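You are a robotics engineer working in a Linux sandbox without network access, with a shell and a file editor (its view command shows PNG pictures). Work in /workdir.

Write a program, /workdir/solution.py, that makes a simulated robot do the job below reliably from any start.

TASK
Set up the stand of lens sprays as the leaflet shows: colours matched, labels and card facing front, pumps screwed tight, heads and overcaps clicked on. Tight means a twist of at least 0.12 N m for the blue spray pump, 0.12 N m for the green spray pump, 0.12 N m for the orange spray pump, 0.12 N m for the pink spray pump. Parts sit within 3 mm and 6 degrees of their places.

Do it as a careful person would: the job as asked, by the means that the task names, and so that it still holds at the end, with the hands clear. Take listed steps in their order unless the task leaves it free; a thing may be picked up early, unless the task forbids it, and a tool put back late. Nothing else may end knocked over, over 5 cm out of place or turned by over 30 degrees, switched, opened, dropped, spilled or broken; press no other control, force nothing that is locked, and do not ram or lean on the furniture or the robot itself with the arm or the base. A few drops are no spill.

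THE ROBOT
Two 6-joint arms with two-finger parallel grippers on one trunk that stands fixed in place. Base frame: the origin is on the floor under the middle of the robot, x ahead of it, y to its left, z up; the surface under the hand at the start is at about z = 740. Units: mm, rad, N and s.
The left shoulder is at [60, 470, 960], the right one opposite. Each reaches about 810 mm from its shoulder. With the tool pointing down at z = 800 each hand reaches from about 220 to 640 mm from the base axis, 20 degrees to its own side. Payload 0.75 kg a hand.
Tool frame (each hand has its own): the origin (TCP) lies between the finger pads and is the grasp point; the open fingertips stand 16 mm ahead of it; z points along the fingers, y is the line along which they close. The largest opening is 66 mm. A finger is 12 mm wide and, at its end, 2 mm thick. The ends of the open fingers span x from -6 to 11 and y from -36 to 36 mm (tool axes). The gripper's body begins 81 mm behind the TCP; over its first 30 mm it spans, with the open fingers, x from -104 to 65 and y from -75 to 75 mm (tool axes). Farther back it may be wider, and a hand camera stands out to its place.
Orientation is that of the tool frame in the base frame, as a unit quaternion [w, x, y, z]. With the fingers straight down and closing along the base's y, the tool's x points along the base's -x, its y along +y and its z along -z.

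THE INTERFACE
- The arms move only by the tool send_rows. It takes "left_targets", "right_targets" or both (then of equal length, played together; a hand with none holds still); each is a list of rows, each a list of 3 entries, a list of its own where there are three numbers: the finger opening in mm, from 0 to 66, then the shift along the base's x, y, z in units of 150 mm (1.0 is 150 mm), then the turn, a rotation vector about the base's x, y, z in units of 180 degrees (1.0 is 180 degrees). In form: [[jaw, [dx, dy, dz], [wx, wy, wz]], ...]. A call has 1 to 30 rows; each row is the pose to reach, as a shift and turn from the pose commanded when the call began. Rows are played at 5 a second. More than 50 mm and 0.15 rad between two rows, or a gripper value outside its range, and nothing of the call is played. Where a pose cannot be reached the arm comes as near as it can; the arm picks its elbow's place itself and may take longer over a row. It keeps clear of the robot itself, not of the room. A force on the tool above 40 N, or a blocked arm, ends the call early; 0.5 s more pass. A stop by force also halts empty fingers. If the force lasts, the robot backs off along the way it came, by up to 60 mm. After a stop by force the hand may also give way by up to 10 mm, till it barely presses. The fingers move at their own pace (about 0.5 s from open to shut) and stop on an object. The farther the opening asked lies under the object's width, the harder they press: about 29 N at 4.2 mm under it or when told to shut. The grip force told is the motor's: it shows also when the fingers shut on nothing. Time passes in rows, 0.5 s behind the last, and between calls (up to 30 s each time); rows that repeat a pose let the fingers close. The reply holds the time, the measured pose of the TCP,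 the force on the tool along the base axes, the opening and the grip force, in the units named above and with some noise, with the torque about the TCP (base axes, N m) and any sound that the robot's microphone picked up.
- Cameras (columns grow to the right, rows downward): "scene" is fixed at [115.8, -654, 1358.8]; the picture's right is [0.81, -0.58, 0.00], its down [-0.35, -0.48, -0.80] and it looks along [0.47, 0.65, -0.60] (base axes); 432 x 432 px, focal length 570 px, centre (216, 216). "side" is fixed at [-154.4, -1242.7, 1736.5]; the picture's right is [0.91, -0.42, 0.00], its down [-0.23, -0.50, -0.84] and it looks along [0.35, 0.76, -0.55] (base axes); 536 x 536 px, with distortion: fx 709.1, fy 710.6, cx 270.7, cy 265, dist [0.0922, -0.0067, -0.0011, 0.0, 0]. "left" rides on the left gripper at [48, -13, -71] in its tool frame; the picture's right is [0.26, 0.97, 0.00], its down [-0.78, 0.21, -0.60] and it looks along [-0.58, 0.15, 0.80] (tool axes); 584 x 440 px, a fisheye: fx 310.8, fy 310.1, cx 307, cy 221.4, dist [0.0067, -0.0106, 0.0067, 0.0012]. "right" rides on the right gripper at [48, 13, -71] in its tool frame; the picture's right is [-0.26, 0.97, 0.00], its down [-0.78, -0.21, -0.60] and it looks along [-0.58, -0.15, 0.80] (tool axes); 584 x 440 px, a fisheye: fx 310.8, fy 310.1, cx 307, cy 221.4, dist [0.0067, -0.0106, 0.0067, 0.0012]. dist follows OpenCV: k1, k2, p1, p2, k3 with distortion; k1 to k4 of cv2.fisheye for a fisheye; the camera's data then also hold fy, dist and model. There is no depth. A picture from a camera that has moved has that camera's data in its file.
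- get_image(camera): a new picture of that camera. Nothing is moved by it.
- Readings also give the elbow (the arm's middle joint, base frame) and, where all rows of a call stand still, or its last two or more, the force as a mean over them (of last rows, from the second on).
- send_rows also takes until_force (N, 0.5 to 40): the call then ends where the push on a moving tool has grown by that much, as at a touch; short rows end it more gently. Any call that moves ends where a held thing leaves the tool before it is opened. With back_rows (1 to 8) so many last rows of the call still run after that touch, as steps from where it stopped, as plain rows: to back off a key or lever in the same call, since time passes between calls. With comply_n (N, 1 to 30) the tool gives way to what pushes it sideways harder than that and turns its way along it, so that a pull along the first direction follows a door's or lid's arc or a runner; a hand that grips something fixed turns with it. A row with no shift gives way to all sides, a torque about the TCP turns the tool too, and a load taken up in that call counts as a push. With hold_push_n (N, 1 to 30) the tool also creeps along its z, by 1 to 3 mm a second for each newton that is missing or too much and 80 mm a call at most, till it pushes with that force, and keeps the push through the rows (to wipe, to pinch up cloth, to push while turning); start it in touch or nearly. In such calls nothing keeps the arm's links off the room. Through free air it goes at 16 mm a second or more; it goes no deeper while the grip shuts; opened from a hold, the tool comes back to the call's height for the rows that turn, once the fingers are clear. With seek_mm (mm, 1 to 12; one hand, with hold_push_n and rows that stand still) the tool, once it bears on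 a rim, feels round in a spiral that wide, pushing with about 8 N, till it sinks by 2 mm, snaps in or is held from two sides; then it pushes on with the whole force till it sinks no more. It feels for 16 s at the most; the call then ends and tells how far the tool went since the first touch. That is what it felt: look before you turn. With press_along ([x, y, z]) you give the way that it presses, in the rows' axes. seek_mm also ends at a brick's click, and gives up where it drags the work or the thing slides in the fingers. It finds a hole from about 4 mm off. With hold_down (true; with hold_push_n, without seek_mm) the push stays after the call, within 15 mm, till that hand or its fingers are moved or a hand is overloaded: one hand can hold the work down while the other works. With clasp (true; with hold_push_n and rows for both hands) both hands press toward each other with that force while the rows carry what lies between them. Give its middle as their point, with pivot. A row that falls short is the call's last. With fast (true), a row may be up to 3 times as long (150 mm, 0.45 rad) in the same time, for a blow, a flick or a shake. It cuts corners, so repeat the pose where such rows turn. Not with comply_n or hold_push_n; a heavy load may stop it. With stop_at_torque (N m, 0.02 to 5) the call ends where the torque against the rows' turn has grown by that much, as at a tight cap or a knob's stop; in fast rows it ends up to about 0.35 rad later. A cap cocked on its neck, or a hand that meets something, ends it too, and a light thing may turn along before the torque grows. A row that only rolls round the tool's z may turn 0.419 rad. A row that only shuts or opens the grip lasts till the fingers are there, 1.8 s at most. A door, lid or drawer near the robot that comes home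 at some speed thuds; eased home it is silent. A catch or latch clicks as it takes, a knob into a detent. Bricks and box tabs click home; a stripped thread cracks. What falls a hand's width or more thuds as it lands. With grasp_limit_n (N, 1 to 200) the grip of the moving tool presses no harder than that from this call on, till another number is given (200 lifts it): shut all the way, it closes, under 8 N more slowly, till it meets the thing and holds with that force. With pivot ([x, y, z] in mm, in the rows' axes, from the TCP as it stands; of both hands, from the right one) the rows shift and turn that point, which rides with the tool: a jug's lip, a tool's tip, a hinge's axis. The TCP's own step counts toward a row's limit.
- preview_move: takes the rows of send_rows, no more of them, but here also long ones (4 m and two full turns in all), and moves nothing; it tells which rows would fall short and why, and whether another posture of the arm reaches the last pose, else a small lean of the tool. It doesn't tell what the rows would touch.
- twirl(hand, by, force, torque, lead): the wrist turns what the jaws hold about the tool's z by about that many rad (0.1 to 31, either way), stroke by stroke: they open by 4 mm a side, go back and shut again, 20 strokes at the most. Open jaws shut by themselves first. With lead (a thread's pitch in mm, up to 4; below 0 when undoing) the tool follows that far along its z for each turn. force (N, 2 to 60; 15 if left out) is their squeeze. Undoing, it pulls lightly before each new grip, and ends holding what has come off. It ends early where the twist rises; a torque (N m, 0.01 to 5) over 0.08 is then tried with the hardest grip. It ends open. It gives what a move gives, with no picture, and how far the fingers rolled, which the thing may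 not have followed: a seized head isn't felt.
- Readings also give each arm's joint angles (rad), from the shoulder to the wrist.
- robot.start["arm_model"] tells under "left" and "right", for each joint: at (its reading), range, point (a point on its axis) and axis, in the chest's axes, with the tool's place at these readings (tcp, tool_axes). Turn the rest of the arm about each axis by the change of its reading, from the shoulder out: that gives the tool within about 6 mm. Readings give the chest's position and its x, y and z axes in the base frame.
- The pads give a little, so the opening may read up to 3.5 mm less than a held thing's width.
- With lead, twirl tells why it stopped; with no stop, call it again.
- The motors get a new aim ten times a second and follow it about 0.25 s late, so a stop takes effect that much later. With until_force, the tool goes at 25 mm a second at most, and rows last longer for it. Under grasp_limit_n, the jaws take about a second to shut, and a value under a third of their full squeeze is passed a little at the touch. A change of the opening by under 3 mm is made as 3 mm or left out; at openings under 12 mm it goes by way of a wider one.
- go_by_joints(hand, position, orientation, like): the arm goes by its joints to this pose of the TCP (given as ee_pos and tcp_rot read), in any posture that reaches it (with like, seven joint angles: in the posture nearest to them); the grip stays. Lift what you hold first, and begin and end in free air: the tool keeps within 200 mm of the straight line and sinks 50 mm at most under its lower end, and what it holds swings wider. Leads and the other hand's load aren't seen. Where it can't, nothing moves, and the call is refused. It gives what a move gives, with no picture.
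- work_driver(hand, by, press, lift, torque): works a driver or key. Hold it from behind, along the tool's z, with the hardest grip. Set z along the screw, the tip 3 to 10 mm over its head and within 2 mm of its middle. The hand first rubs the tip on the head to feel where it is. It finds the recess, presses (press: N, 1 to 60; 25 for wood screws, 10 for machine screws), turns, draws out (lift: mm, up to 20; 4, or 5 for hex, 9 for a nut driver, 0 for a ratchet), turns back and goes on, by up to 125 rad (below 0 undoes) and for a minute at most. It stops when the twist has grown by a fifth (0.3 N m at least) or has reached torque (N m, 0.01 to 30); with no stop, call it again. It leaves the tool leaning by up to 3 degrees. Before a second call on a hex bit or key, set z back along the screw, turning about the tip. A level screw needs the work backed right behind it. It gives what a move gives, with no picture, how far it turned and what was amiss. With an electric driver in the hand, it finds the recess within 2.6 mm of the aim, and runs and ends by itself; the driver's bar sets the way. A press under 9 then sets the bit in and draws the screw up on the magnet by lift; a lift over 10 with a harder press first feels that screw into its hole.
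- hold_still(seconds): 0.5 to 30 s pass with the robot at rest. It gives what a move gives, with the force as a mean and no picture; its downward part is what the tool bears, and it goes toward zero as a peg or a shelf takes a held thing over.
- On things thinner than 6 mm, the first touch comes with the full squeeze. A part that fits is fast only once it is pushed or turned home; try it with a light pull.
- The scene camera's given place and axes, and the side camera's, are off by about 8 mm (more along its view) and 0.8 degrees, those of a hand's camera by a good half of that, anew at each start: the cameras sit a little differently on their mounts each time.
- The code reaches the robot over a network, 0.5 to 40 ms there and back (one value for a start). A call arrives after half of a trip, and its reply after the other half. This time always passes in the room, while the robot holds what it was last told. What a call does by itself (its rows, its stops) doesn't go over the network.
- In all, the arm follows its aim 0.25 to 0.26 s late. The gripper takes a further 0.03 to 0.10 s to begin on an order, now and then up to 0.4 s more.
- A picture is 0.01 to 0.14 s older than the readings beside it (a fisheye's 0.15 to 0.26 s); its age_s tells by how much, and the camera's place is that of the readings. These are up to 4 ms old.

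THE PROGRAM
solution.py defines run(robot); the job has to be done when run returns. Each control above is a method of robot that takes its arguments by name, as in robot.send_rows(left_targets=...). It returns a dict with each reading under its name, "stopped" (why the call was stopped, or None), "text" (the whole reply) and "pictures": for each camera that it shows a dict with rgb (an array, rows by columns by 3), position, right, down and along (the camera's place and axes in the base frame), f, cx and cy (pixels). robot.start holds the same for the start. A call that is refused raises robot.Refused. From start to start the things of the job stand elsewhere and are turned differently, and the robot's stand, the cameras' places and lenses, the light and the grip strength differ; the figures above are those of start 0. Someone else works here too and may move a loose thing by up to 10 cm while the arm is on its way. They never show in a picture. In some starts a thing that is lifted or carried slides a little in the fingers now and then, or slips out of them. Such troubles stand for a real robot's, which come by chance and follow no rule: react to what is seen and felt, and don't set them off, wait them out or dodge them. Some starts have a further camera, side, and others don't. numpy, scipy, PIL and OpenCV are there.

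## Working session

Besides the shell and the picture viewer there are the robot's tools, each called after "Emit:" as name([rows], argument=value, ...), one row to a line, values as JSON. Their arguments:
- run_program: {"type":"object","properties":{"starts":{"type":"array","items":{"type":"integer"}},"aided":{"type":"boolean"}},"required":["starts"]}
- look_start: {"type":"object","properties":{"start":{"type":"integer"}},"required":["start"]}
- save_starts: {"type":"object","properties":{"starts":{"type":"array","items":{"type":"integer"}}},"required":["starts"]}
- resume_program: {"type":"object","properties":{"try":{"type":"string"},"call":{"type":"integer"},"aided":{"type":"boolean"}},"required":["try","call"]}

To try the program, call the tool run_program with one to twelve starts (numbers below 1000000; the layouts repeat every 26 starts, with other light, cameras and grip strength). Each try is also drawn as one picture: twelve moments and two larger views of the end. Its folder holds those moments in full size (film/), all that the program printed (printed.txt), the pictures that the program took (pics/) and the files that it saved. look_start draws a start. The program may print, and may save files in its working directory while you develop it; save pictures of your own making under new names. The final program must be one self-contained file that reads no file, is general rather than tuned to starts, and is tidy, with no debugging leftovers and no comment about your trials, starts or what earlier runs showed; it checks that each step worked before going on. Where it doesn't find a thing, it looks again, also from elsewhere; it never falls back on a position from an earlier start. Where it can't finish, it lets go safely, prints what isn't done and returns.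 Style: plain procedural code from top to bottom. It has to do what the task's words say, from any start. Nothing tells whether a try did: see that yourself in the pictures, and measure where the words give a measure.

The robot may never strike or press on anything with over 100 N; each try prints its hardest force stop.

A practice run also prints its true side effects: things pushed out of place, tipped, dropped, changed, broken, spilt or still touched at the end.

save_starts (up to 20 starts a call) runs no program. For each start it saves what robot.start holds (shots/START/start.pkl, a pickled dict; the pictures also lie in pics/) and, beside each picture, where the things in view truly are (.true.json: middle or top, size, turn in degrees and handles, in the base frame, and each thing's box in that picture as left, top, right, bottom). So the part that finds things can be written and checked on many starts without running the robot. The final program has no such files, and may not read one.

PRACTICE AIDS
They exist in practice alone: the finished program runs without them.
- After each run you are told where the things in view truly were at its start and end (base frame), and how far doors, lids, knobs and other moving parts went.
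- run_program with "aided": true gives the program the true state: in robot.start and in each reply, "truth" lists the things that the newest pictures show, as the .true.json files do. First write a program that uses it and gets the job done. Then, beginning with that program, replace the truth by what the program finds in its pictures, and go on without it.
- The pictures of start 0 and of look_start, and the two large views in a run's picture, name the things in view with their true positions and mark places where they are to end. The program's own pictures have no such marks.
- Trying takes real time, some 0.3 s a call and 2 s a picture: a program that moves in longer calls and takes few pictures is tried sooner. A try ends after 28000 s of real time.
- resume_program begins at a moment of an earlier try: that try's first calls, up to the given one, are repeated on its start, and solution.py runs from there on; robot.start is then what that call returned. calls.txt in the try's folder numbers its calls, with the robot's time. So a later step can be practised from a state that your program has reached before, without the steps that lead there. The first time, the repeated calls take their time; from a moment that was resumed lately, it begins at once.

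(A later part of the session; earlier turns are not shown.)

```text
while freeing the hands: the blue cap cannot be brought to its place as it is held
while freeing the hands: the blue cap cannot be brought to its place as it is held
green cap: it does not click on
green cap: no way is found to move the green cap
enough

start 3: the program ran to its end; ended at 3704 s after 2505 calls; force stops 0; side effects: sp header is still touched; picture: runs/023_start3/film.png
truly, at the start (base frame, mm): blue atomiser bottle middle [361.0, 198.0, 786.0], turned 106.0 degrees; green atomiser bottle middle [435.0, 195.0, 786.0], turned -2.0 degrees; orange atomiser bottle middle [290.0, -2.0, 786.0], turned 96.0 degrees; pink atomiser bottle middle [641.0, 158.0, 777.0], turned 77.0 degrees; header card middle [590.0, 130.0, 835.0], turned -90.0 degrees; blue spray pump middle [588.0, -165.0, 795.0], turned -90.0 degrees; blue spray head middle [443.0, -285.0, 756.0], turned -90.0 degrees; blue overcap middle [383.0, -220.0, 762.0], turned -90.0 degrees; green spray pump middle [588.0, -285.0, 795.0], turned -90.0 degrees; green spray head middle [511.0, -272.0, 756.0], turned -154.0 degrees; green overcap middle [339.0, -215.0, 760.0], turned 101.0 degrees; orange spray pump middle [588.0, -105.0, 795.0], turned -90.0 degrees; orange spray head middle [443.0, -220.0, 756.0], turned -90.0 degrees; orange overcap middle [383.0, -285.0, 762.0], turned -90.0 degrees; pink spray pump middle [588.0, -225.0, 795.0], turned -90.0 degrees; pink spray head middle [503.0, -220.0, 756.0], turned -90.0 degrees
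truly, at the end (base frame, mm): blue atomiser bottle middle [466.0, 57.0, 796.0], turned -89.0 degrees; green atomiser bottle middle [468.0, -2.0, 796.0], turned -89.0 degrees; orange atomiser bottle middle [360.0, -69.0, 766.0], turned -78.0 degrees; pink atomiser bottle middle [470.0, -122.0, 796.0], turned 91.0 degrees; header card middle [391.0, -347.0, 979.0], turned -92.0 degrees; blue spray pump middle [466.0, 57.0, 811.0], turned -30.0 degrees; blue spray head middle [466.0, 57.0, 851.0], turned -88.0 degrees; blue overcap middle [466.0, 57.0, 850.0], turned -119.0 degrees; green spray pump middle [468.0, -2.0, 811.0], turned 28.0 degrees; green spray head middle [468.0, -2.0, 851.0], turned -87.0 degrees; green overcap middle [468.0, -2.0, 850.0], turned 11.0 degrees; orange spray pump middle [356.0, -54.0, 766.0], turned 15.0 degrees; orange spray head middle [345.0, -15.0, 766.0], turned 15.0 degrees; orange overcap middle [384.0, -285.0, 762.0], turned -90.0 degrees; pink spray pump middle [470.0, -122.0, 811.0], turned -89.0 degrees; pink spray head middle [470.0, -122.0, 851.0], turned -89.0 degrees
orange head: the orange pump is not where it was
orange head: the orange pump is not where it was
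orange head: the orange head is not where it was
orange head: the orange head is not where it was
orange head: the orange head is not found
orange head: the orange head is not found
orange head: the orange head is not found
orange head: the orange head is not found
green cap: the green cap is not where it was
card: it does not sit down in the groove
card: its other corner does not find the groove
card: it is not seen over the groove
card: it is not seen in the hand
Not done: orange head, orange cap, card

start 4: the program ran to its end; ended at 3898 s after 2895 calls; force stops 0; side effects: none; picture: runs/023_start4/film.png
truly, at the start (base frame, mm): blue atomiser bottle middle [288.0, 264.0, 786.0], turned -132.0 degrees; green atomiser bottle middle [310.0, 110.0, 786.0], turned -25.0 degrees; orange atomiser bottle middle [363.0, 18.0, 786.0], turned 39.0 degrees; pink atomiser bottle middle [377.0, 82.0, 786.0], turned 62.0 degrees; header card middle [590.0, 230.0, 835.0], turned -90.0 degrees; blue spray pump middle [588.0, -65.0, 795.0], turned -90.0 degrees; blue spray head middle [443.0, -185.0, 756.0], turned -90.0 degrees; blue overcap middle [383.0, -120.0, 762.0], turned -90.0 degrees; green spray pump middle [588.0, -185.0, 795.0], turned -90.0 degrees; green spray head middle [503.0, -185.0, 756.0], turned -90.0 degrees; green overcap middle [323.0, -120.0, 762.0], turned -90.0 degrees; orange spray pump middle [588.0, -5.0, 795.0], turned -90.0 degrees; orange spray head middle [443.0, -120.0, 756.0], turned -90.0 degrees; orange overcap middle [380.0, -202.0, 760.0], turned -152.0 degrees; pink spray pump middle [588.0, -125.0, 795.0], turned -90.0 degrees; pink spray head middle [503.0, -120.0, 756.0], turned -90.0 degrees
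truly, at the end (base frame, mm): blue atomiser bottle middle [471.0, 155.0, 796.0], turned -92.0 degrees; green atomiser bottle middle [469.0, 95.0, 796.0], turned -92.0 degrees; orange atomiser bottle middle [467.0, 35.0, 796.0], turned -92.0 degrees; pink atomiser bottle middle [465.0, -25.0, 796.0], turned -92.0 degrees; header card middle [514.0, 63.0, 844.0], turned -92.0 degrees; blue spray pump middle [471.0, 155.0, 811.0], turned -32.0 degrees; blue spray head middle [471.0, 155.0, 851.0], turned -94.0 degrees; blue overcap middle [471.0, 155.0, 850.0], turned -30.0 degrees; green spray pump middle [469.0, 95.0, 811.0], turned -18.0 degrees; green spray head middle [469.0, 95.0, 851.0], turned -94.0 degrees; green overcap middle [460.0, 259.0, 762.0], turned -160.0 degrees; orange spray pump middle [467.0, 35.0, 811.0], turned -62.0 degrees; orange spray head middle [467.0, 35.0, 851.0], turned -80.0 degrees; orange overcap middle [467.0, 35.0, 850.0], turned -87.0 degrees; pink spray pump middle [465.0, -25.0, 811.0], turned -93.0 degrees; pink spray head middle [465.0, -25.0, 851.0], turned -91.0 degrees
pink head: the pink pump is not where it was
blue cap: the blue pump is not where it was
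blue cap: the blue pump is not where it was
blue cap: the blue pump is not where it was
green cap: it does not click on
green cap: the green cap is not found
green cap: the green cap is not found
green cap: the green cap is not found
pink cap: the pink pump is not where it was
green cap: the green cap is not seen in the hand
green cap: the green cap is not seen in the hand
green cap: the green cap is not seen in the hand
green cap: the green pump is not where it was
Not done: green cap

start 5: the program ran to its end; ended at 3139 s after 2566 calls; force stops 1, the hardest at 42 N; side effects: none; picture: runs/023_start5/film.png
truly, at the start (base frame, mm): blue atomiser bottle middle [418.0, 253.0, 786.0], turned -27.0 degrees; green atomiser bottle middle [342.0, 254.0, 786.0], turned -2.0 degrees; orange atomiser bottle middle [281.0, 231.0, 786.0], turned 18.0 degrees; pink atomiser bottle middle [325.0, 67.0, 786.0], turned 112.0 degrees; header card middle [590.0, 130.0, 835.0], turned -90.0 degrees; blue spray pump middle [588.0, -165.0, 795.0], turned -90.0 degrees; blue spray head middle [443.0, -285.0, 756.0], turned -90.0 degrees; blue overcap middle [383.0, -220.0, 762.0], turned -90.0 degrees; green spray pump middle [588.0, -285.0, 795.0], turned -90.0 degrees; green spray head middle [503.0, -285.0, 756.0], turned -90.0 degrees; green overcap middle [304.0, -214.0, 760.0], turned 75.0 degrees; orange spray pump middle [588.0, -105.0, 795.0], turned -90.0 degrees; orange spray head middle [443.0, -220.0, 756.0], turned -90.0 degrees; orange overcap middle [383.0, -285.0, 762.0], turned -90.0 degrees; pink spray pump middle [588.0, -225.0, 795.0], turned -90.0 degrees; pink spray head middle [503.0, -220.0, 756.0], turned -90.0 degrees
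truly, at the end (base frame, mm): blue atomiser bottle middle [468.0, 57.0, 796.0], turned -91.0 degrees; green atomiser bottle middle [468.0, -3.0, 796.0], turned -91.0 degrees; orange atomiser bottle middle [466.0, -63.0, 796.0], turned -91.0 degrees; pink atomiser bottle middle [466.0, -123.0, 796.0], turned -91.0 degrees; header card middle [514.0, -34.0, 844.0], turned -91.0 degrees; blue spray pump middle [468.0, 57.0, 811.0], turned -47.0 degrees; blue spray head middle [468.0, 57.0, 851.0], turned -89.0 degrees; blue overcap middle [468.0, 57.0, 850.0], turned -136.0 degrees; green spray pump middle [468.0, -3.0, 811.0], turned -2.0 degrees; green spray head middle [468.0, -3.0, 851.0], turned -85.0 degrees; green overcap middle [468.0, -3.0, 850.0], turned -174.0 degrees; orange spray pump middle [466.0, -63.0, 811.0], turned -43.0 degrees; orange spray head middle [466.0, -63.0, 851.0], turned -94.0 degrees; orange overcap middle [466.0, -63.0, 850.0], turned -1.0 degrees; pink spray pump middle [466.0, -123.0, 811.0], turned 8.0 degrees; pink spray head middle [466.0, -123.0, 851.0], turned -93.0 degrees
green bottle: it does not sit in its pocket
orange cap: the right arm was stopped: stopped in row 4 (right hand): the force on the tool passed its limit at 42 N (the readings are from after the stop); the commanded pose is now the measured one
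solution.py:1098: RuntimeWarning: invalid value encountered in arcsin
  STATE["dbg"] = [(HANDS[c // len(grasps)], widths[c % len(grasps)], [(np.round(np.array([np.arctan2(t[1, 2], t[0, 2]), np.arcsin(-t[2, 2])]) / DEG).tolist(), "F" * int(t[2, 0] > .3), round(float(cost[r, c]), 1)) for r in rows[i:i + 2] for t in [tools[r, c % len(grasps)]]]) for i, c in enumerate(columns)], askew[rows[0]]
The stand is set up.

start 6: the program ran to its end; ended at 4299 s after 3368 calls; force stops 0; side effects: none; picture: runs/023_start6/film.png
truly, at the start (base frame, mm): blue atomiser bottle middle [420.0, -92.0, 786.0], turned -8.0 degrees; green atomiser bottle middle [473.0, -8.0, 786.0], turned -103.0 degrees; orange atomiser bottle middle [606.0, 230.0, 786.0], turned 61.0 degrees; pink atomiser bottle middle [511.0, 246.0, 786.0], turned -59.0 degrees; header card middle [690.0, 130.0, 835.0], turned -90.0 degrees; blue spray pump middle [688.0, -165.0, 795.0], turned -90.0 degrees; blue spray head middle [549.0, -298.0, 756.0], turned 155.0 degrees; blue overcap middle [481.0, -237.0, 760.0], turned -4.0 degrees; green spray pump middle [688.0, -285.0, 795.0], turned -90.0 degrees; green spray head middle [603.0, -285.0, 756.0], turned -90.0 degrees; green overcap middle [435.0, -232.0, 760.0], turned -156.0 degrees; orange spray pump middle [688.0, -105.0, 795.0], turned -90.0 degrees; orange spray head middle [543.0, -220.0, 756.0], turned -90.0 degrees; orange overcap middle [483.0, -285.0, 762.0], turned -90.0 degrees; pink spray pump middle [688.0, -225.0, 795.0], turned -90.0 degrees; pink spray head middle [603.0, -220.0, 756.0], turned -90.0 degrees
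truly, at the end (base frame, mm): blue atomiser bottle middle [567.0, 66.0, 796.0], turned -91.0 degrees; green atomiser bottle middle [566.0, 7.0, 796.0], turned -91.0 degrees; orange atomiser bottle middle [565.0, -53.0, 796.0], turned 90.0 degrees; pink atomiser bottle middle [565.0, -113.0, 796.0], turned -90.0 degrees; header card middle [678.0, 132.0, 835.0], turned -88.0 degrees; blue spray pump middle [567.0, 66.0, 811.0], turned -33.0 degrees; blue spray head middle [567.0, 66.0, 851.0], turned -94.0 degrees; blue overcap middle [567.0, 66.0, 850.0], turned 142.0 degrees; green spray pump middle [566.0, 7.0, 811.0], turned -48.0 degrees; green spray head middle [566.0, 7.0, 851.0], turned -82.0 degrees; green overcap middle [566.0, 7.0, 850.0], turned -148.0 degrees; orange spray pump middle [565.0, -53.0, 811.0], turned -107.0 degrees; orange spray head middle [565.0, -53.0, 851.0], turned -86.0 degrees; orange overcap middle [565.0, -53.0, 850.0], turned 118.0 degrees; pink spray pump middle [565.0, -113.0, 811.0], turned -105.0 degrees; pink spray head middle [565.0, -113.0, 851.0], turned -92.0 degrees
green head: the green head could not be taken the right way round
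green head: the green head could not be taken the right way round
blue cap: the blue cap could not be taken the right way round
green cap: no way is found to move the green cap
orange cap: the orange pump is not where it was
orange cap: the orange pump is not where it was
orange cap: the orange pump is not where it was
card: the fingers did not close on the card
card: the fingers did not close on the card
card: the fingers did not close on the card
card: the fingers did not close on the card
Not done: card

start 7: the program ran to its end; ended at 3069 s after 2227 calls; force stops 0; side effects: sp cover pink is still touched; picture: runs/023_start7/film.png
truly, at the start (base frame, mm): blue atomiser bottle middle [389.0, -44.0, 786.0], turned 58.0 degrees; green atomiser bottle middle [707.0, 187.0, 777.0], turned 95.0 degrees; orange atomiser bottle middle [330.0, 87.0, 786.0], turned 115.0 degrees; pink atomiser bottle middle [420.0, 28.0, 786.0], turned 162.0 degrees; header card middle [640.0, 180.0, 835.0], turned -90.0 degrees; blue spray pump middle [638.0, -115.0, 795.0], turned -90.0 degrees; blue spray head middle [493.0, -235.0, 756.0], turned -90.0 degrees; blue overcap middle [433.0, -170.0, 762.0], turned -90.0 degrees; green spray pump middle [638.0, -235.0, 795.0], turned -90.0 degrees; green spray head middle [553.0, -235.0, 756.0], turned -90.0 degrees; green overcap middle [373.0, -170.0, 762.0], turned -90.0 degrees; orange spray pump middle [638.0, -55.0, 795.0], turned -90.0 degrees; orange spray head middle [493.0, -170.0, 756.0], turned -90.0 degrees; orange overcap middle [439.0, -248.0, 760.0], turned -171.0 degrees; pink spray pump middle [638.0, -175.0, 795.0], turned -90.0 degrees; pink spray head middle [553.0, -170.0,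 756.0], turned -90.0 degrees
truly, at the end (base frame, mm): blue atomiser bottle middle [514.0, 110.0, 796.0], turned -89.0 degrees; green atomiser bottle middle [514.0, 50.0, 796.0], turned -90.0 degrees; orange atomiser bottle middle [514.0, -10.0, 796.0], turned -89.0 degrees; pink atomiser bottle middle [515.0, -70.0, 796.0], turned -90.0 degrees; header card middle [643.0, 179.0, 843.0], turned -90.0 degrees; blue spray pump middle [514.0, 110.0, 811.0], turned -44.0 degrees; blue spray head middle [514.0, 110.0, 851.0], turned -89.0 degrees; blue overcap middle [514.0, 110.0, 850.0], turned -44.0 degrees; green spray pump middle [638.0, -235.0, 795.0], turned -90.0 degrees; green spray head middle [553.0, -235.0, 756.0], turned -90.0 degrees; green overcap middle [373.0, -170.0, 762.0], turned -90.0 degrees; orange spray pump middle [514.0, -10.0, 811.0], turned -104.0 degrees; orange spray head middle [514.0, -10.0, 851.0], turned -83.0 degrees; orange overcap middle [514.0, -11.0, 851.0], turned -156.0 degrees; pink spray pump middle [516.0, -70.0, 811.0], turned -106.0 degrees; pink spray head middle [517.0, -69.0, 851.0], turned -93.0 degrees
green pump: no way is found to move the green pump
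green pump: the green pump is not found
green pump: the green pump is not found
green pump: the green pump is not found
green pump: the green pump is not found
green pump: the green pump is not found
green pump: the green pump is not found
green pump: the green pump is not found
orange cap: the orange pump is not where it was
orange cap: it does not click on
orange cap: the orange cap is not found
orange cap: no way is found to move the orange cap
pink cap: the pink pump is not where it was
pink cap: the pink pump is not where it was
enough

start 8: the program ran to its end; ended at 2687 s after 2086 calls; force stops 0; side effects: none; picture: runs/023_start8/film.png
truly, at the start (base frame, mm): blue atomiser bottle middle [501.0, 273.0, 786.0], turned -47.0 degrees; green atomiser bottle middle [342.0, 10.0, 786.0], turned 56.0 degrees; orange atomiser bottle middle [313.0, -102.0, 786.0], turned -5.0 degrees; pink atomiser bottle middle [372.0, 205.0, 786.0], turned -30.0 degrees; header card middle [590.0, 180.0, 835.0], turned -90.0 degrees; blue spray pump middle [588.0, -115.0, 795.0], turned -90.0 degrees; blue spray head middle [443.0, -235.0, 756.0], turned -90.0 degrees; blue overcap middle [396.0, -166.0, 760.0], turned -163.0 degrees; green spray pump middle [588.0, -235.0, 795.0], turned -90.0 degrees; green spray head middle [503.0, -235.0, 756.0], turned -90.0 degrees; green overcap middle [329.0, -180.0, 760.0], turned 147.0 degrees; orange spray pump middle [588.0, -55.0, 795.0], turned -90.0 degrees; orange spray head middle [443.0, -170.0, 756.0], turned -90.0 degrees; orange overcap middle [383.0, -235.0, 762.0], turned -90.0 degrees; pink spray pump middle [588.0, -175.0, 795.0], turned -90.0 degrees; pink spray head middle [503.0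, -170.0, 756.0], turned -90.0 degrees
truly, at the end (base frame, mm): blue atomiser bottle middle [482.0, 112.0, 796.0], turned -94.0 degrees; green atomiser bottle middle [478.0, 52.0, 796.0], turned -95.0 degrees; orange atomiser bottle middle [473.0, -8.0, 796.0], turned -95.0 degrees; pink atomiser bottle middle [469.0, -68.0, 796.0], turned -94.0 degrees; header card middle [518.0, 19.0, 844.0], turned -94.0 degrees; blue spray pump middle [482.0, 112.0, 811.0], turned -32.0 degrees; blue spray head middle [482.0, 112.0, 851.0], turned -97.0 degrees; blue overcap middle [482.0, 112.0, 851.0], turned -119.0 degrees; green spray pump middle [478.0, 52.0, 811.0], turned -18.0 degrees; green spray head middle [478.0, 52.0, 851.0], turned -91.0 degrees; green overcap middle [478.0, 52.0, 851.0], turned -150.0 degrees; orange spray pump middle [473.0, -8.0, 811.0], turned -64.0 degrees; orange spray head middle [473.0, -8.0, 851.0], turned -95.0 degrees; orange overcap middle [473.0, -8.0, 850.0], turned 41.0 degrees; pink spray pump middle [469.0, -68.0, 811.0], turned -94.0 degrees; pink spray head middle [469.0, -68.0, 851.0], turned -96.0 degrees
green head: the green head cannot be brought to its place as it is held
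green head: the green head cannot be brought to its place as it is held
The stand is set up.

start 11: the program ran to its end; ended at 3308 s after 2468 calls; force stops 0; side effects: sp cover pink is still touched; sp header is still touched; picture: runs/023_start11/film.png
truly, at the start (base frame, mm): blue atomiser bottle middle [294.0, 121.0, 786.0], turned -160.0 degrees; green atomiser bottle middle [461.0, 290.0, 786.0], turned -91.0 degrees; orange atomiser bottle middle [388.0, 23.0, 786.0], turned 94.0 degrees; pink atomiser bottle middle [683.0, 174.0, 777.0], turned 164.0 degrees; header card middle [590.0, 230.0, 835.0], turned -90.0 degrees; blue spray pump middle [588.0, -65.0, 795.0], turned -90.0 degrees; blue spray head middle [443.0, -185.0, 756.0], turned -90.0 degrees; blue overcap middle [383.0, -120.0, 762.0], turned -90.0 degrees; green spray pump middle [588.0, -185.0, 795.0], turned -90.0 degrees; green spray head middle [503.0, -185.0, 756.0], turned -90.0 degrees; green overcap middle [323.0, -120.0, 762.0], turned -90.0 degrees; orange spray pump middle [588.0, -5.0, 795.0], turned -90.0 degrees; orange spray head middle [443.0, -120.0, 756.0], turned -90.0 degrees; orange overcap middle [383.0, -185.0, 762.0], turned -90.0 degrees; pink spray pump middle [588.0, -125.0, 795.0], turned -90.0 degrees; pink spray head middle [503.0, -120.0, 756.0], turned -90.0 degrees
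truly, at the end (base frame, mm): blue atomiser bottle middle [462.0, 157.0, 796.0], turned -90.0 degrees; green atomiser bottle middle [462.0, 97.0, 796.0], turned -91.0 degrees; orange atomiser bottle middle [462.0, 37.0, 796.0], turned -91.0 degrees; pink atomiser bottle middle [551.0, 5.0, 766.0], turned -95.0 degrees; header card middle [506.0, 64.0, 894.0], turned -90.0 degrees; blue spray pump middle [462.0, 157.0, 811.0], turned -44.0 degrees; blue spray head middle [462.0, 157.0, 851.0], turned -89.0 degrees; blue overcap middle [462.0, 157.0, 850.0], turned -30.0 degrees; green spray pump middle [462.0, 97.0, 811.0], turned -32.0 degrees; green spray head middle [462.0, 97.0, 851.0], turned -92.0 degrees; green overcap middle [462.0, 97.0, 850.0], turned -61.0 degrees; orange spray pump middle [462.0, 37.0, 811.0], turned -58.0 degrees; orange spray head middle [462.0, 37.0, 851.0], turned -90.0 degrees; orange overcap middle [462.0, 37.0, 851.0], turned 150.0 degrees; pink spray pump middle [549.0, -10.0, 766.0], turned 172.0 degrees; pink spray head middle [543.0, -49.0, 766.0], turned -28.0 degrees
blue pump: the blue bottle is not where it was
blue head: the blue pump is not where it was
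pink head: the pink pump is not where it was
pink head: the pink pump is not where it was
pink head: the pink pump is not where it was
pink cap: the pink pump is not where it was
pink cap: the pink pump is not where it was
while freeing the hands: the pink cap cannot be brought to its place as it is held
while freeing the hands: the pink cap cannot be brought to its place as it is held
while freeing the hands: the pink cap cannot be brought to its place as it is held
pink cap: the pink pump is not where it was
pink cap: the pink pump is not where it was
while freeing the hands: the pink cap cannot be brought to its place as it is held
while freeing the hands: the pink cap cannot be brought to its place as it is held
while freeing the hands: the pink cap cannot be brought to its place as it is held
pink cap: the pink pump is not where it was
pink cap: the pink pump is not where it was
while freeing the hands: the pink cap cannot be brought to its place as it is held
while freeing the hands: the pink cap cannot be brought to its place as it is held
while freeing the hands: the pink cap cannot be brought to its place as it is held
pink cap: the pink pump is not where it was
pink cap: the pink pump is not where it was
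while freeing the hands: the pink cap cannot be brought to its place as it is held
while freeing the hands: the pink cap cannot be brought to its place as it is held
while freeing the hands: the pink cap cannot be brought to its place as it is held
card: it is not seen over the groove
enough

start 14: the program ran to its end; ended at 4057 s after 2967 calls; force stops 0; side effects: none; picture: runs/023_start14/film.png
truly, at the start (base frame, mm): blue atomiser bottle middle [462.0, 157.0, 786.0], turned 57.0 degrees; green atomiser bottle middle [600.0, 256.0, 786.0], turned 157.0 degrees; orange atomiser bottle middle [551.0, 188.0, 786.0], turned 159.0 degrees; pink atomiser bottle middle [402.0, 26.0, 786.0], turned -95.0 degrees; header card middle [690.0, 130.0, 835.0], turned -90.0 degrees; blue spray pump middle [688.0, -165.0, 795.0], turned -90.0 degrees; blue spray head middle [551.0, -275.0, 756.0], turned -91.0 degrees; blue overcap middle [483.0, -220.0, 762.0], turned -90.0 degrees; green spray pump middle [688.0, -285.0, 795.0], turned -90.0 degrees; green spray head middle [618.0, -265.0, 756.0], turned -144.0 degrees; green overcap middle [423.0, -220.0, 762.0], turned -90.0 degrees; orange spray pump middle [688.0, -105.0, 795.0], turned -90.0 degrees; orange spray head middle [556.0, -209.0, 756.0], turned -135.0 degrees; orange overcap middle [483.0, -285.0, 762.0], turned -90.0 degrees; pink spray pump middle [688.0, -225.0, 795.0], turned -90.0 degrees; pink spray head middle [603.0, -220.0, 756.0], turned -90.0 degrees
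truly, at the end (base frame, mm): blue atomiser bottle middle [568.0, 63.0, 796.0], turned -89.0 degrees; green atomiser bottle middle [569.0, 3.0, 796.0], turned -89.0 degrees; orange atomiser bottle middle [570.0, -58.0, 796.0], turned -89.0 degrees; pink atomiser bottle middle [572.0, -117.0, 796.0], turned -88.0 degrees; header card middle [689.0, 130.0, 835.0], turned -90.0 degrees; blue spray pump middle [568.0, 63.0, 811.0], turned -44.0 degrees; blue spray head middle [568.0, 63.0, 851.0], turned -91.0 degrees; blue overcap middle [568.0, 63.0, 850.0], turned -134.0 degrees; green spray pump middle [569.0, 3.0, 811.0], turned -45.0 degrees; green spray head middle [569.0, 3.0, 851.0], turned -85.0 degrees; green overcap middle [569.0, 3.0, 850.0], turned -134.0 degrees; orange spray pump middle [570.0, -58.0, 811.0], turned -128.0 degrees; orange spray head middle [570.0, -58.0, 851.0], turned -85.0 degrees; orange overcap middle [570.0, -58.0, 851.0], turned -12.0 degrees; pink spray pump middle [572.0, -117.0, 811.0], turned -89.0 degrees; pink spray head middle [572.0, -118.0, 851.0], turned -77.0 degrees
blue cap: the blue pump is not where it was
while freeing the hands: the stand is not found
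orange cap: it does not click on
orange cap: the orange cap is not found
orange cap: the orange cap is not found
orange cap: no way is found to move the orange cap
pink cap: it does not click on
pink cap: no way is found to move the pink cap
pink cap: no way is found to move the pink cap
pink cap: no way is found to move the pink cap
orange cap: no way is found to move the orange cap
orange cap: no way is found to move the orange cap
orange cap: no way is found to move the orange cap
orange cap: no way is found to move the orange cap
pink cap: no way is found to move the pink cap
enough

start 20: the program ran to its end; ended at 3489 s after 2287 calls; force stops 0; side effects: none; picture: runs/023_start20/film.png
truly, at the start (base frame, mm): blue atomiser bottle middle [432.0, 167.0, 786.0], turned 65.0 degrees; green atomiser bottle middle [727.0, 229.0, 777.0], turned -177.0 degrees; orange atomiser bottle middle [416.0, 302.0, 786.0], turned -84.0 degrees; pink atomiser bottle middle [443.0, 358.0, 786.0], turned -29.0 degrees; header card middle [640.0, 230.0, 835.0], turned -90.0 degrees; blue spray pump middle [638.0, -65.0, 795.0], turned -90.0 degrees; blue spray head middle [493.0, -185.0, 756.0], turned -90.0 degrees; blue overcap middle [433.0, -120.0, 762.0], turned -90.0 degrees; green spray pump middle [638.0, -185.0, 795.0], turned -90.0 degrees; green spray head middle [553.0, -185.0, 756.0], turned -90.0 degrees; green overcap middle [373.0, -120.0, 762.0], turned -90.0 degrees; orange spray pump middle [638.0, -5.0, 795.0], turned -90.0 degrees; orange spray head middle [493.0, -120.0, 756.0], turned -90.0 degrees; orange overcap middle [423.0, -175.0, 760.0], turned 163.0 degrees; pink spray pump middle [638.0, -125.0, 795.0], turned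 -90.0 degrees; pink spray head middle [536.0, -100.0, 756.0], turned -158.0 degrees
truly, at the end (base frame, mm): blue atomiser bottle middle [525.0, 156.0, 796.0], turned -87.0 degrees; green atomiser bottle middle [529.0, 95.0, 796.0], turned -87.0 degrees; orange atomiser bottle middle [419.0, 149.0, 766.0], turned -39.0 degrees; pink atomiser bottle middle [534.0, -24.0, 796.0], turned -88.0 degrees; header card middle [655.0, 233.0, 810.0], turned -94.0 degrees; blue spray pump middle [525.0, 156.0, 811.0], turned -76.0 degrees; blue spray head middle [525.0, 156.0, 851.0], turned -85.0 degrees; blue overcap middle [434.0, -121.0, 762.0], turned -90.0 degrees; green spray pump middle [529.0, 95.0, 811.0], turned -43.0 degrees; green spray head middle [529.0, 95.0, 851.0], turned -89.0 degrees; green overcap middle [374.0, -121.0, 762.0], turned -90.0 degrees; orange spray pump middle [410.0, 138.0, 766.0], turned -39.0 degrees; orange spray head middle [384.0, 106.0, 766.0], turned -38.0 degrees; orange overcap middle [424.0, -174.0, 760.0], turned 73.0 degrees; pink spray pump middle [534.0, -24.0, 811.0], turned -87.0 degrees; pink spray head middle [534.0, -24.0, 851.0], turned -86.0 degrees
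card: it does not sit down in the groove
card: the card is not where it was
card: the card is not where it was
card: the card is not where it was
card: the card is not where it was
card: the card is not where it was
orange head: the orange head is not seen in its place
orange head: the orange pump is not where it was
solution.py:1098: RuntimeWarning: invalid value encountered in arcsin
  STATE["dbg"] = [(HANDS[c // len(grasps)], widths[c % len(grasps)], [(np.round(np.array([np.arctan2(t[1, 2], t[0, 2]), np.arcsin(-t[2, 2])]) / DEG).tolist(), "F" * int(t[2, 0] > .3), round(float(cost[r, c]), 1)) for r in rows[i:i + 2] for t in [tools[r, c % len(grasps)]]]) for i, c in enumerate(columns)], askew[rows[0]]
orange head: the fingers did not close on the orange head
orange head: the orange head is not found
orange head: the orange head is not found
orange head: no way is found to move the orange head
orange head: the orange head is not where it was
orange head: the orange head is not where it was
enough
```

```bash
cd /workdir && ls runs/023_start2 && wc -l runs/023_start*/log.txt && cat dev/lib.py dev/trace.py
```

```text
calls.txt
film
film.png
log.txt
marks.pkl
pics
printed.txt
solution.py
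steers.pkl
texts.pkl
v0000.pkl
v0200.pkl
v0400.pkl
views.pkl
    316 runs/023_start0/log.txt
   1511 runs/023_start1/log.txt
   1670 runs/023_start11/log.txt
   2107 runs/023_start14/log.txt
   1745 runs/023_start2/log.txt
   1293 runs/023_start20/log.txt
   1440 runs/023_start3/log.txt
   2039 runs/023_start4/log.txt
   1672 runs/023_start5/log.txt
   2093 runs/023_start6/log.txt
   1568 runs/023_start7/log.txt
   1450 runs/023_start8/log.txt
  18904 total
import pickle,time,sys,glob
exec(''.join(open(f).read() for f in sorted(glob.glob('/workdir/src/[a-y]_*.py'))))
np.set_printoptions(precision=2,suppress=True,linewidth=170)
def grid(ims,cols,out='/tmp/m.png'):
    h=max(i.shape[0] for i in ims);w=max(i.shape[1] for i in ims)
    W=np.zeros((h*((len(ims)+cols-1)//cols),w*cols,3),np.uint8)
    for k,i in enumerate(ims): W[h*(k//cols):h*(k//cols)+i.shape[0],w*(k%cols):w*(k%cols)+i.shape[1]]=i
    cv2.imwrite(out,W[...,::-1])
def crop(v,centre,half,size=300,pts=(),gamma=1.0,text=None):
    s=size/(2*half); c=np.asarray(centre,float)
    M=np.array([[-s,0,size/2+s*c[0]],[0,-s,size/2+s*c[1]]])
    im=cv2.warpAffine(v['rgb'],M,(size,size),flags=cv2.INTER_CUBIC)
    if gamma!=1: im=((im/255.)**gamma*255).astype(np.uint8)
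    for P,col in pts:
        for p in np.reshape(P,(-1,2)): cv2.circle(im,tuple(np.round((M@[*p,1])*8).astype(int)),8,col,-1,shift=3)
    if text: cv2.putText(im,str(text),(2,12),0,0.45,(255,255,0))
    return im
def load(run):
    V,S,truth=pickle.load(open(f'/workdir/runs/{run}/views.pkl','rb'))
    STATE.update(S); STATE['things']={}
    if V is None:
        V=sum([pickle.load(open(f,'rb')) for f in sorted(glob.glob(f'/workdir/runs/{run}/v0*.pkl'))],[])
        for v in V: v['rgb']=cv2.imdecode(v['jpg'],1)
    for v in V:
        if 'hands' not in v: v['hands']={v['hand']:(v['tool'],v['jaw'])}
    return V,truth
exec(open('/workdir/dev/common.py').read())
def show(v,thing,half=None,size=300,gamma=1.0,text=None,edges=True):
    fr=place_of(thing,v); pts=[]; parts=SHAPES[thing['kind']]
    for p in parts:
        P,px,n=outline(v,thing,p,fr)
        if len(P): pts.append((px,(255,255,255)))
    allp=project(v,apply(fr,np.vstack([p['corners'] for p in parts if p['paint']])))
    c=(allp.min(0)+allp.max(0))/2
    return crop(v,c,half or np.ptp(allp,axis=0).max()*.7+4,size,pts if edges else (),gamma,text)
def plane_view(v,origin,ex,ey,half,res,step,gamma=.8):
    hx,hy=half
    U,W=np.meshgrid(np.arange(-hx,hx,res),np.arange(-hy,hy,res))
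    P=origin+U[...,None]*np.asarray(ex,float)-W[...,None]*np.asarray(ey,float)
    im=cv2.remap(v['rgb'],project(v,P).astype(np.float32),None,cv2.INTER_CUBIC); im=((im/255.)**gamma*255).astype(np.uint8); o=im.copy()
    for g in np.arange(-(hx//step)*step,hx,step): x=int(round((g+hx)/res)); cv2.line(o,(x,0),(x,9999),(255,255,255) if g else (255,0,0),1)
    for g in np.arange(-(hy//step)*step,hy,step): x=int(round((g+hy)/res)); cv2.line(o,(0,x),(9999,x),(255,255,255) if g else (255,0,0),1)
    return cv2.addWeighted(im,.65,o,.35,0)
def side_view(v,origin,half,res,step,gamma=.8):
    d=unit((origin-v['eye'][:3,3])*(1,1,0)); return plane_view(v,origin,np.cross(d,UP),UP,half,res,step,gamma)
def overlay(v,keys,scale=1.0,gamma=.8):
    STATE['things']=v['things']; im=cv2.resize(v['rgb'],None,fx=scale,fy=scale,interpolation=cv2.INTER_CUBIC if scale>1 else cv2.INTER_AREA); im=((im/255.)**gamma*255).astype(np.uint8)
    for k,t in v['things'].items():
        if k in keys or k[0] in keys:
            for p in SHAPES[t['kind']]:
                for px in outline(v,t,p,place_of(t,v))[1]: cv2.circle(im,tuple(np.round((px+.5)*scale*8-4).astype(int)),6,(255,0,0),-1,shift=3)
    return np.ascontiguousarray(im[::-1,::-1])
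def at_mark(run,name):
    n,s=pickle.load(open(f'/workdir/runs/{run}/marks.pkl','rb'))[name]; STATE.update(s); return STATE['things']
def note(*a): print(*a)
def mark(*a): pass
def at_call(run,n,things):
    import ast
    T=pickle.load(open(f'/workdir/runs/{run}/texts.pkl','rb')); r={}
    for name,t in T[:n]:
        for l in t.split('\n'):
            k,_,v=l.partition(': ')
            if k.startswith(('left_','right_')):
                try: r[k]=ast.literal_eval(v)
                except Exception: pass
    STATE['reading']=r; STATE['things']=things
import pickle,sys
run,name=sys.argv[1:3]; a,b=(int(x) for x in sys.argv[3:5]) if len(sys.argv)>3 else (0,9999)
import glob; V=sum([pickle.load(open(f,'rb')) for f in sorted(glob.glob(f'/workdir/runs/{run}/v0*.pkl'))],[]); last={}
for i,v in list(enumerate(V))[a:b]:
    out=[]
    for t in v['truth'] or []:
        if any(all(w in t['name'] for w in n.split()) for n in name.split(',')):
            s=(*[int(c) for c in t['centre']],int(t['yaw']),t['tilt'])
            if last.get(t['name'])!=s: out.append('%s %s'%(t['name'].split()[0][0]+t['name'].split()[-1][:3],' '.join(map(str,s))))
            last[t['name']]=s
    if out: print(i+1,' | '.join(out))
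```

```bash
cd /workdir && awk '/MARK head_orange/,/TROUBLE/' runs/023_start2/log.txt | head -90 | cut -c1-220
```

```text
 261 MARK head_orange 1462
 261 PLAN orange head ([('right', (13.8), [([122.0, 55.0], '', 1.3), ([29.0, 55.0], '', 0.0)])], (0))
 262 rest fit orange head 0.65 [-0.21 -0.89 -0.52] -1.07
 263 rest fit orange head 0.66 [ 0.08  0.37 -0.27] -1.09
 264 rest fit orange head 0.64 [-0.15 -0.01  0.51] 0.04
 264     desc (3.4)0.0/1.1 (1.1)0.0/0.3 (0.9)0.0/0.1 (0.9)0.0/0.3 (0.5)1.2/1.3 [ 0.08 -0.01] -0.1 
 264 width 12.2 33.1
 264    lift [-2.01 -1.47  0.18] [-0.6   0.77 -0.29]
 264    lift [ 0.17 -0.26  7.03] [-0.22 -0.1   0.13]
 264    lift [ 1.46  1.35 13.56] [ 0.01 -0.51  0.19]
 264    lift [-0.86  1.87 21.06] [0.35 0.22 0.24]
 265 held fit orange head [0.57] [-0.43 -0.13  0.91] [-0.26 -1.53 -0.88]
 265 MARK held_orange_head 1481
 266 held fit orange head [0.64] [-0.56  0.33  0.68] [0.42 0.06 0.25]
 266 rest fit stand 0.33 [-0.44  1.91  0.2 ] -0.22
 266 rest fit orange bottle 0.44 [-1.42 -0.04  0.62] 0.26
 266 rest fit orange pump 0.44 [-0.63 -0.25  0.55] -0.0
 267 WATCHED True
 268 held fit orange head [0.62] [-0.06 -0.34 -0.28] [ 0.63 -0.83  0.37]
 268 rest fit stand 0.33 [ 0.5  -0.19  0.98] 0.01
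 268 rest fit orange bottle 0.42 [-0.9  -0.13  0.72] 0.77
 268 rest fit orange pump 0.38 [-0.16 -0.05  0.21] 0.0
 269 rest fit stand 0.36 [-1.76  2.82  1.18] -0.05
 269 rest fit orange bottle 0.42 [ 0.57  0.25 -0.  ] 0.64
 269 rest fit orange pump 0.45 [ 0.28 -0.01 -0.05] 0.0
 269   side 0.42 [-1.68 -1.14  0.56] angle 73.2 depth -2.05 rest 0.4
 269     desc (2.7)4.0/1.9 (1.0)4.0/3.1 (1.7)4.0/3.2 (0.6)2.5/4.2 (1.8)0.0/1.2 (1.6)0.0/-0.3 (0.8)0.0/0.0 (0.8)0.0/-0.4 [0.31 0.32] 8.2 
 270 held fit orange head [0.63] [ 0.31 -0.07 -0.46] [-0.09  0.31 -0.53]
 270 rest fit stand 0.31 [-0.53  0.55  0.77] 0.02
 270 rest fit orange bottle 0.4 [-0.44 -0.1   0.07] 0.37
 270 rest fit orange pump 0.35 [ 0.16  0.09 -0.13] 0.0
 271 rest fit stand 0.3 [-0.96  2.03  0.14] -0.06
 271 rest fit orange bottle 0.37 [0.59 0.2  0.16] 0.72
 271 rest fit orange pump 0.35 [ 0.27  0.11 -0.08] 0.0
 271   side 0.35 [-0.11  0.05  0.17] angle 72.06 depth -2.16 rest -0.06
 271   MISS orange head [ 0.66 -0.52] 7.78 [-0.08 -0.23  0.35]
 271     desc (0.8)0.0/-0.3 (0.8)0.0/1.8 (2.1)2.3/-0.4 (1.1)0.0/0.4 (0.8)2.3/-0.0 (0.5)2.3/0.2 (0.8)2.3/0.0 [0.64 0.56] 6.2 STOP
 272 held fit orange head [0.58] [ 0.17 -0.21  0.27] [ 0.22 -0.45 -0.51]
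 272 rest fit stand 0.29 [ 0.57 -0.71 -0.57] -0.08
 272 rest fit orange bottle 0.41 [ 0.62  0.33 -0.04] 0.53
 272 rest fit orange pump 0.37 [ 0.31  0.16 -0.21] 0.0
 273 rest fit stand 0.28 [-1.16  2.13  0.11] -0.13
 273 rest fit orange bottle 0.35 [0.99 0.18 0.34] 0.74
 273 rest fit orange pump 0.34 [ 0.36  0.14 -0.1 ] 0.0
 273   side 0.34 [-0.42 -0.31  0.2 ] angle 71.84 depth -2.72 rest 0.04
 273   DOWN orange head [-1.24  0.32  6.97] [-3.8, -4.4, 6.2]
 273     RUB 1 7.0 -1.3,1.4,6.9 0.1,1.4,5.3 [-2.6, -3.0, 5.3]
 273     desc (1.4)2.3/0.4 (1.4)2.3/0.3 (1.3)2.3/-0.1 (2.2)2.3/0.4 (2.4)2.3/0.8 [1.39 2.02] 3.6 STOP
 274 held fit orange head [0.52 0.43 0.2  0.35 0.18 0.21 0.16 0.27] [-0.36  0.18 -0.31] [-0.08  0.67 -0.07]
 274 rest fit stand 0.26 [-0.17  0.36  0.37] -0.08
 274 rest fit orange bottle 0.34 [1.18 1.37 0.  ] 0.49
 274 rest fit orange pump 0.35 [ 0.15  0.17 -0.11] 0.0
 275 rest fit stand 0.3 [-0.94  2.02 -0.14] -0.16
 275 rest fit orange bottle 0.26 [ 0.76 -0.07  0.26] 0.39
 275 rest fit orange pump 0.3 [ 0.37  0.09 -0.03] 0.0
 275   side 0.3 [-0.1   0.23 -0.06] angle 71.07 depth -2.63 rest 0.15
 275   DOWN orange head [0.4  0.37 3.7 ] [-4.6, -4.9, 12.2]
 275    press [-0.23 -0.15 -1.02] [-4.42, -4.57, 15.72]
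 276 held fit orange head [0.52 0.43 0.4  0.22 0.18 0.22 0.15 0.26] [ 0.15 -0.03 -0.02] [-0.25  0.24 -0.32]
 276 rest fit stand 0.3 [ 0.1  -0.2  -0.32] 0.09
 276 rest fit orange bottle 0.36 [-0.02  0.05 -0.1 ] 0.29
 276 rest fit orange pump 0.33 [ 0.13  0.11 -0.08] 0.0
 277 rest fit stand 0.3 [-1.06  2.5   0.33] -0.2
 277 rest fit orange bottle 0.29 [ 0.37 -0.36  0.32] 0.9
 277 rest fit orange pump 0.28 [ 0.48  0.2  -0.05] -0.0
 277   side 0.28 [ 0.3   0.69 -0.09] angle 71.02 depth -1.98 rest 0.01
 277 PRESSED orange head [0.43 0.49 2.84]
 277   SAID heard: snap
 277    press [-0.03 -0.65 -3.23] [-1.95, -1.66, 18.0]
 277 SNAPPED 1 [-2.9, -1.6, 18.2]
 279 rest fit stand 0.33 [ 0.73  0.12 -1.33] 0.27
 279 rest fit orange bottle 0.21 [-1.21 -1.6   0.07] -0.28
 279 rest fit orange pump 0.14 [-0.47 -0.47  0.29] -0.0
 279 rest fit orange head 0.11 [-1.53 -1.92  0.03] -1.5
>>>> orange head: the orange head is not seen in its place
 279 TROUBLE click_on 1529
 341 MARK head_orange 1728
 342 inspect orange head [355.9   75.68 757.85] [ 0.36 -0.93  0.  ] 1.0 None ((2.1769483027440844), (0.0))
 346 inspect orange head [390.95 151.63 757.97] [ 0.78  0.62 -0.  ] 1.0 [-0.78 -0.62  0.  ] ((0.0), (0.0))
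 347 inspect orange head [391.04 152.94 759.13] [ 0.18  0.98 -0.  ] 1.0 [-0.18 -0.98  0.  ] ((0.0), (0.0))
>>>> orange head: the orange head is not found
 357 TROUBLE click_on 1773
```

```bash
cd /workdir && python3 dev/trace.py 023_start2 "orange bottle,orange head" 270 283; echo; grep -n "MARK head_orange" runs/023_start3/log.txt; awk '/MARK head_orange/,/TROUBLE/' runs/023_start3/log.txt | grep -v "rest fit stand\|lift" | head -60 | tail -32| cut -c1-200; python3 dev/trace.py 023_start3 "orange bottle,orange head" 200 400 | tail -12
```

```text
271 obot 462 -14 796 -92 0 | ohea 462 -14 860 -88 2
272 obot 462 -14 796 -91 1 | ohea 462 -13 858 -88 2
274 obot 463 -13 796 -90 2 | ohea 464 -11 855 -89 2
276 ohea 464 -11 854 -89 2
278 obot 462 -14 796 -90 0 | ohea 461 -14 851 -88 4

917: 298 MARK head_orange 1690
1098: 355 MARK head_orange 1934
 308 rest fit orange pump 0.39 [ 0.23 -0.04 -0.06] 0.0
 308   side 0.39 [-0.58 -0.21  0.62] angle 56.99 depth -3.29 rest -0.16
 308   MISS orange head [-0.82 -0.11] 10.34 [-0.61 -0.33  0.25]
 308     desc (0.8)0.0/1.0 (3.0)0.0/-0.5 (0.8)0.0/0.3 (1.0)0.0/-0.1 (1.5)0.0/-1.3 (2.9)2.0/1.6 (1.6)0.0/0.3 (0.8)0.0/-0.5 (0.9)2.3/0.6 (0.9)2.3/1.2 (2.3)2.3/0.5 (2.2)2.3/-0.0 (1.4)2.3/0.2 [-0.85  1.26
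 309 held fit orange head [0.63] [-0.29  0.19  0.09] [ 0.79 -0.33  1.42]
 309 rest fit orange bottle 0.46 [-0.08  0.12 -0.04] -0.15
 309 rest fit orange pump 0.31 [ 0.19 -0.11 -0.24] 0.0
 310 rest fit orange bottle 0.46 [-0.19  0.34  0.1 ] -0.16
 310 rest fit orange pump 0.39 [ 0.29 -0.1   0.06] 0.0
 310   side 0.39 [ 1.27  0.02 -0.3 ] angle 56.55 depth -1.97 rest -0.56
 310   DOWN orange head [-0.45  1.17  6.45] [-8.9, -8.6, 7.7]
 310     RUB 23 6.4 1.6,0.9,6.7 1.9,0.9,6.8 0.1,1.1,6.6 -1.0,0.4,6.6 -1.0,0.4,6.6 -1.0,0.2,6.6 -1.0,0.1,6.6 -1.0,0.1,6.5 0.5,0.6,6.5 1.5,0.6,7.0 1.6,0.6,7.0 -0.6,0.5,6.6 -1.0,-0.5,6.8 -0.8,-1.3,6.8 -0
 310     desc (2.6)0.0/0.2 (1.2)0.0/0.1 (0.7)0.0/0.1 (0.6)0.0/-0.0 (0.5)0.0/-0.0 (0.4)2.3/-0.0 (0.7)0.0/0.0 (0.4)2.3/0.1 (0.4)2.3/0.0 (0.5)0.0/-0.0 (0.5)2.3/0.0 [-0.09  0.46] 6.5 STOP
 311 held fit orange head [0.65] [ 0.02 -0.09 -0.17] [-0.24 -0.31 -0.91]
 311 rest fit orange bottle 0.46 [ 0.29 -0.16 -0.1 ] 0.98
 311 rest fit orange pump 0.32 [ 0.16 -0.11 -0.2 ] 0.0
 312 rest fit orange bottle 0.46 [0.36 0.24 0.34] 0.99
 312 rest fit orange pump 0.36 [ 0.08 -0.    0.11] -0.0
 312   side 0.36 [ 0.18 -0.34  0.46] angle 56.35 depth -2.19 rest -0.54
 312   DOWN orange head [-0.66  1.25  6.68] [-6.4, -5.0, 16.3]
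 312   SAID heard: snap
 312     desc (5.1)4.0/1.3 (2.3)4.0/0.2 (0.7)4.0/1.8 (0.4)4.0/2.0 (0.5)2.0/3.5 (0.7)0.0/-0.4 (1.4)0.0/1.7 (1.1)0.0/1.4 [ 0.02 -0.35] 6.2 
 313 held fit orange head [0.6] [-0.29 -0.03  0.05] [-0.11 -1.46 -0.01]
 313 rest fit orange bottle 0.2 [-0.12  0.09  0.34] 1.25
 313 rest fit orange pump 0.08 [-0.34 -0.95  0.04] 0.0
>>>> orange head: the orange pump is not where it was
 313 TROUBLE click_on 1789
 355 MARK head_orange 1934
 356 inspect orange head [345.2  -11.69 758.99] [-0.07  1.    0.  ] 1.0 [-0.69  0.72  0.  ] ((0.0), (0.0))
 357 inspect orange head [345.01 -11.86 760.03] [-0.08  1.    0.  ] 1.0 [-0.1 -1.  -0. ] ((0.0), (0.0))
>>>> orange head: the orange head is not found
 370 TROUBLE click_on 1980
311 obot 467 -62 796 -1 0 | ohea 467 -61 858 -93 3
313 obot 467 -61 803 -1 1 | ohea 468 -62 858 -93 1
314 obot 467 -62 816 -1 0 | ohea 467 -62 872 -93 1
315 obot 442 -53 827 1 2 | ohea 443 -54 882 -92 2
316 obot 463 -65 821 0 2 | ohea 465 -65 876 -92 3
318 obot 385 -45 773 136 78 | ohea 347 -7 786 51 71
319 obot 359 -69 766 -78 90 | ohea 344 -16 766 17 86
343 ohea 344 -16 766 17 87
346 ohea 344 -16 766 16 87
348 ohea 344 -16 766 16 88
350 obot 359 -69 766 -79 90
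354 obot 359 -69 766 -78 90 | ohea 344 -16 766 16 89
```

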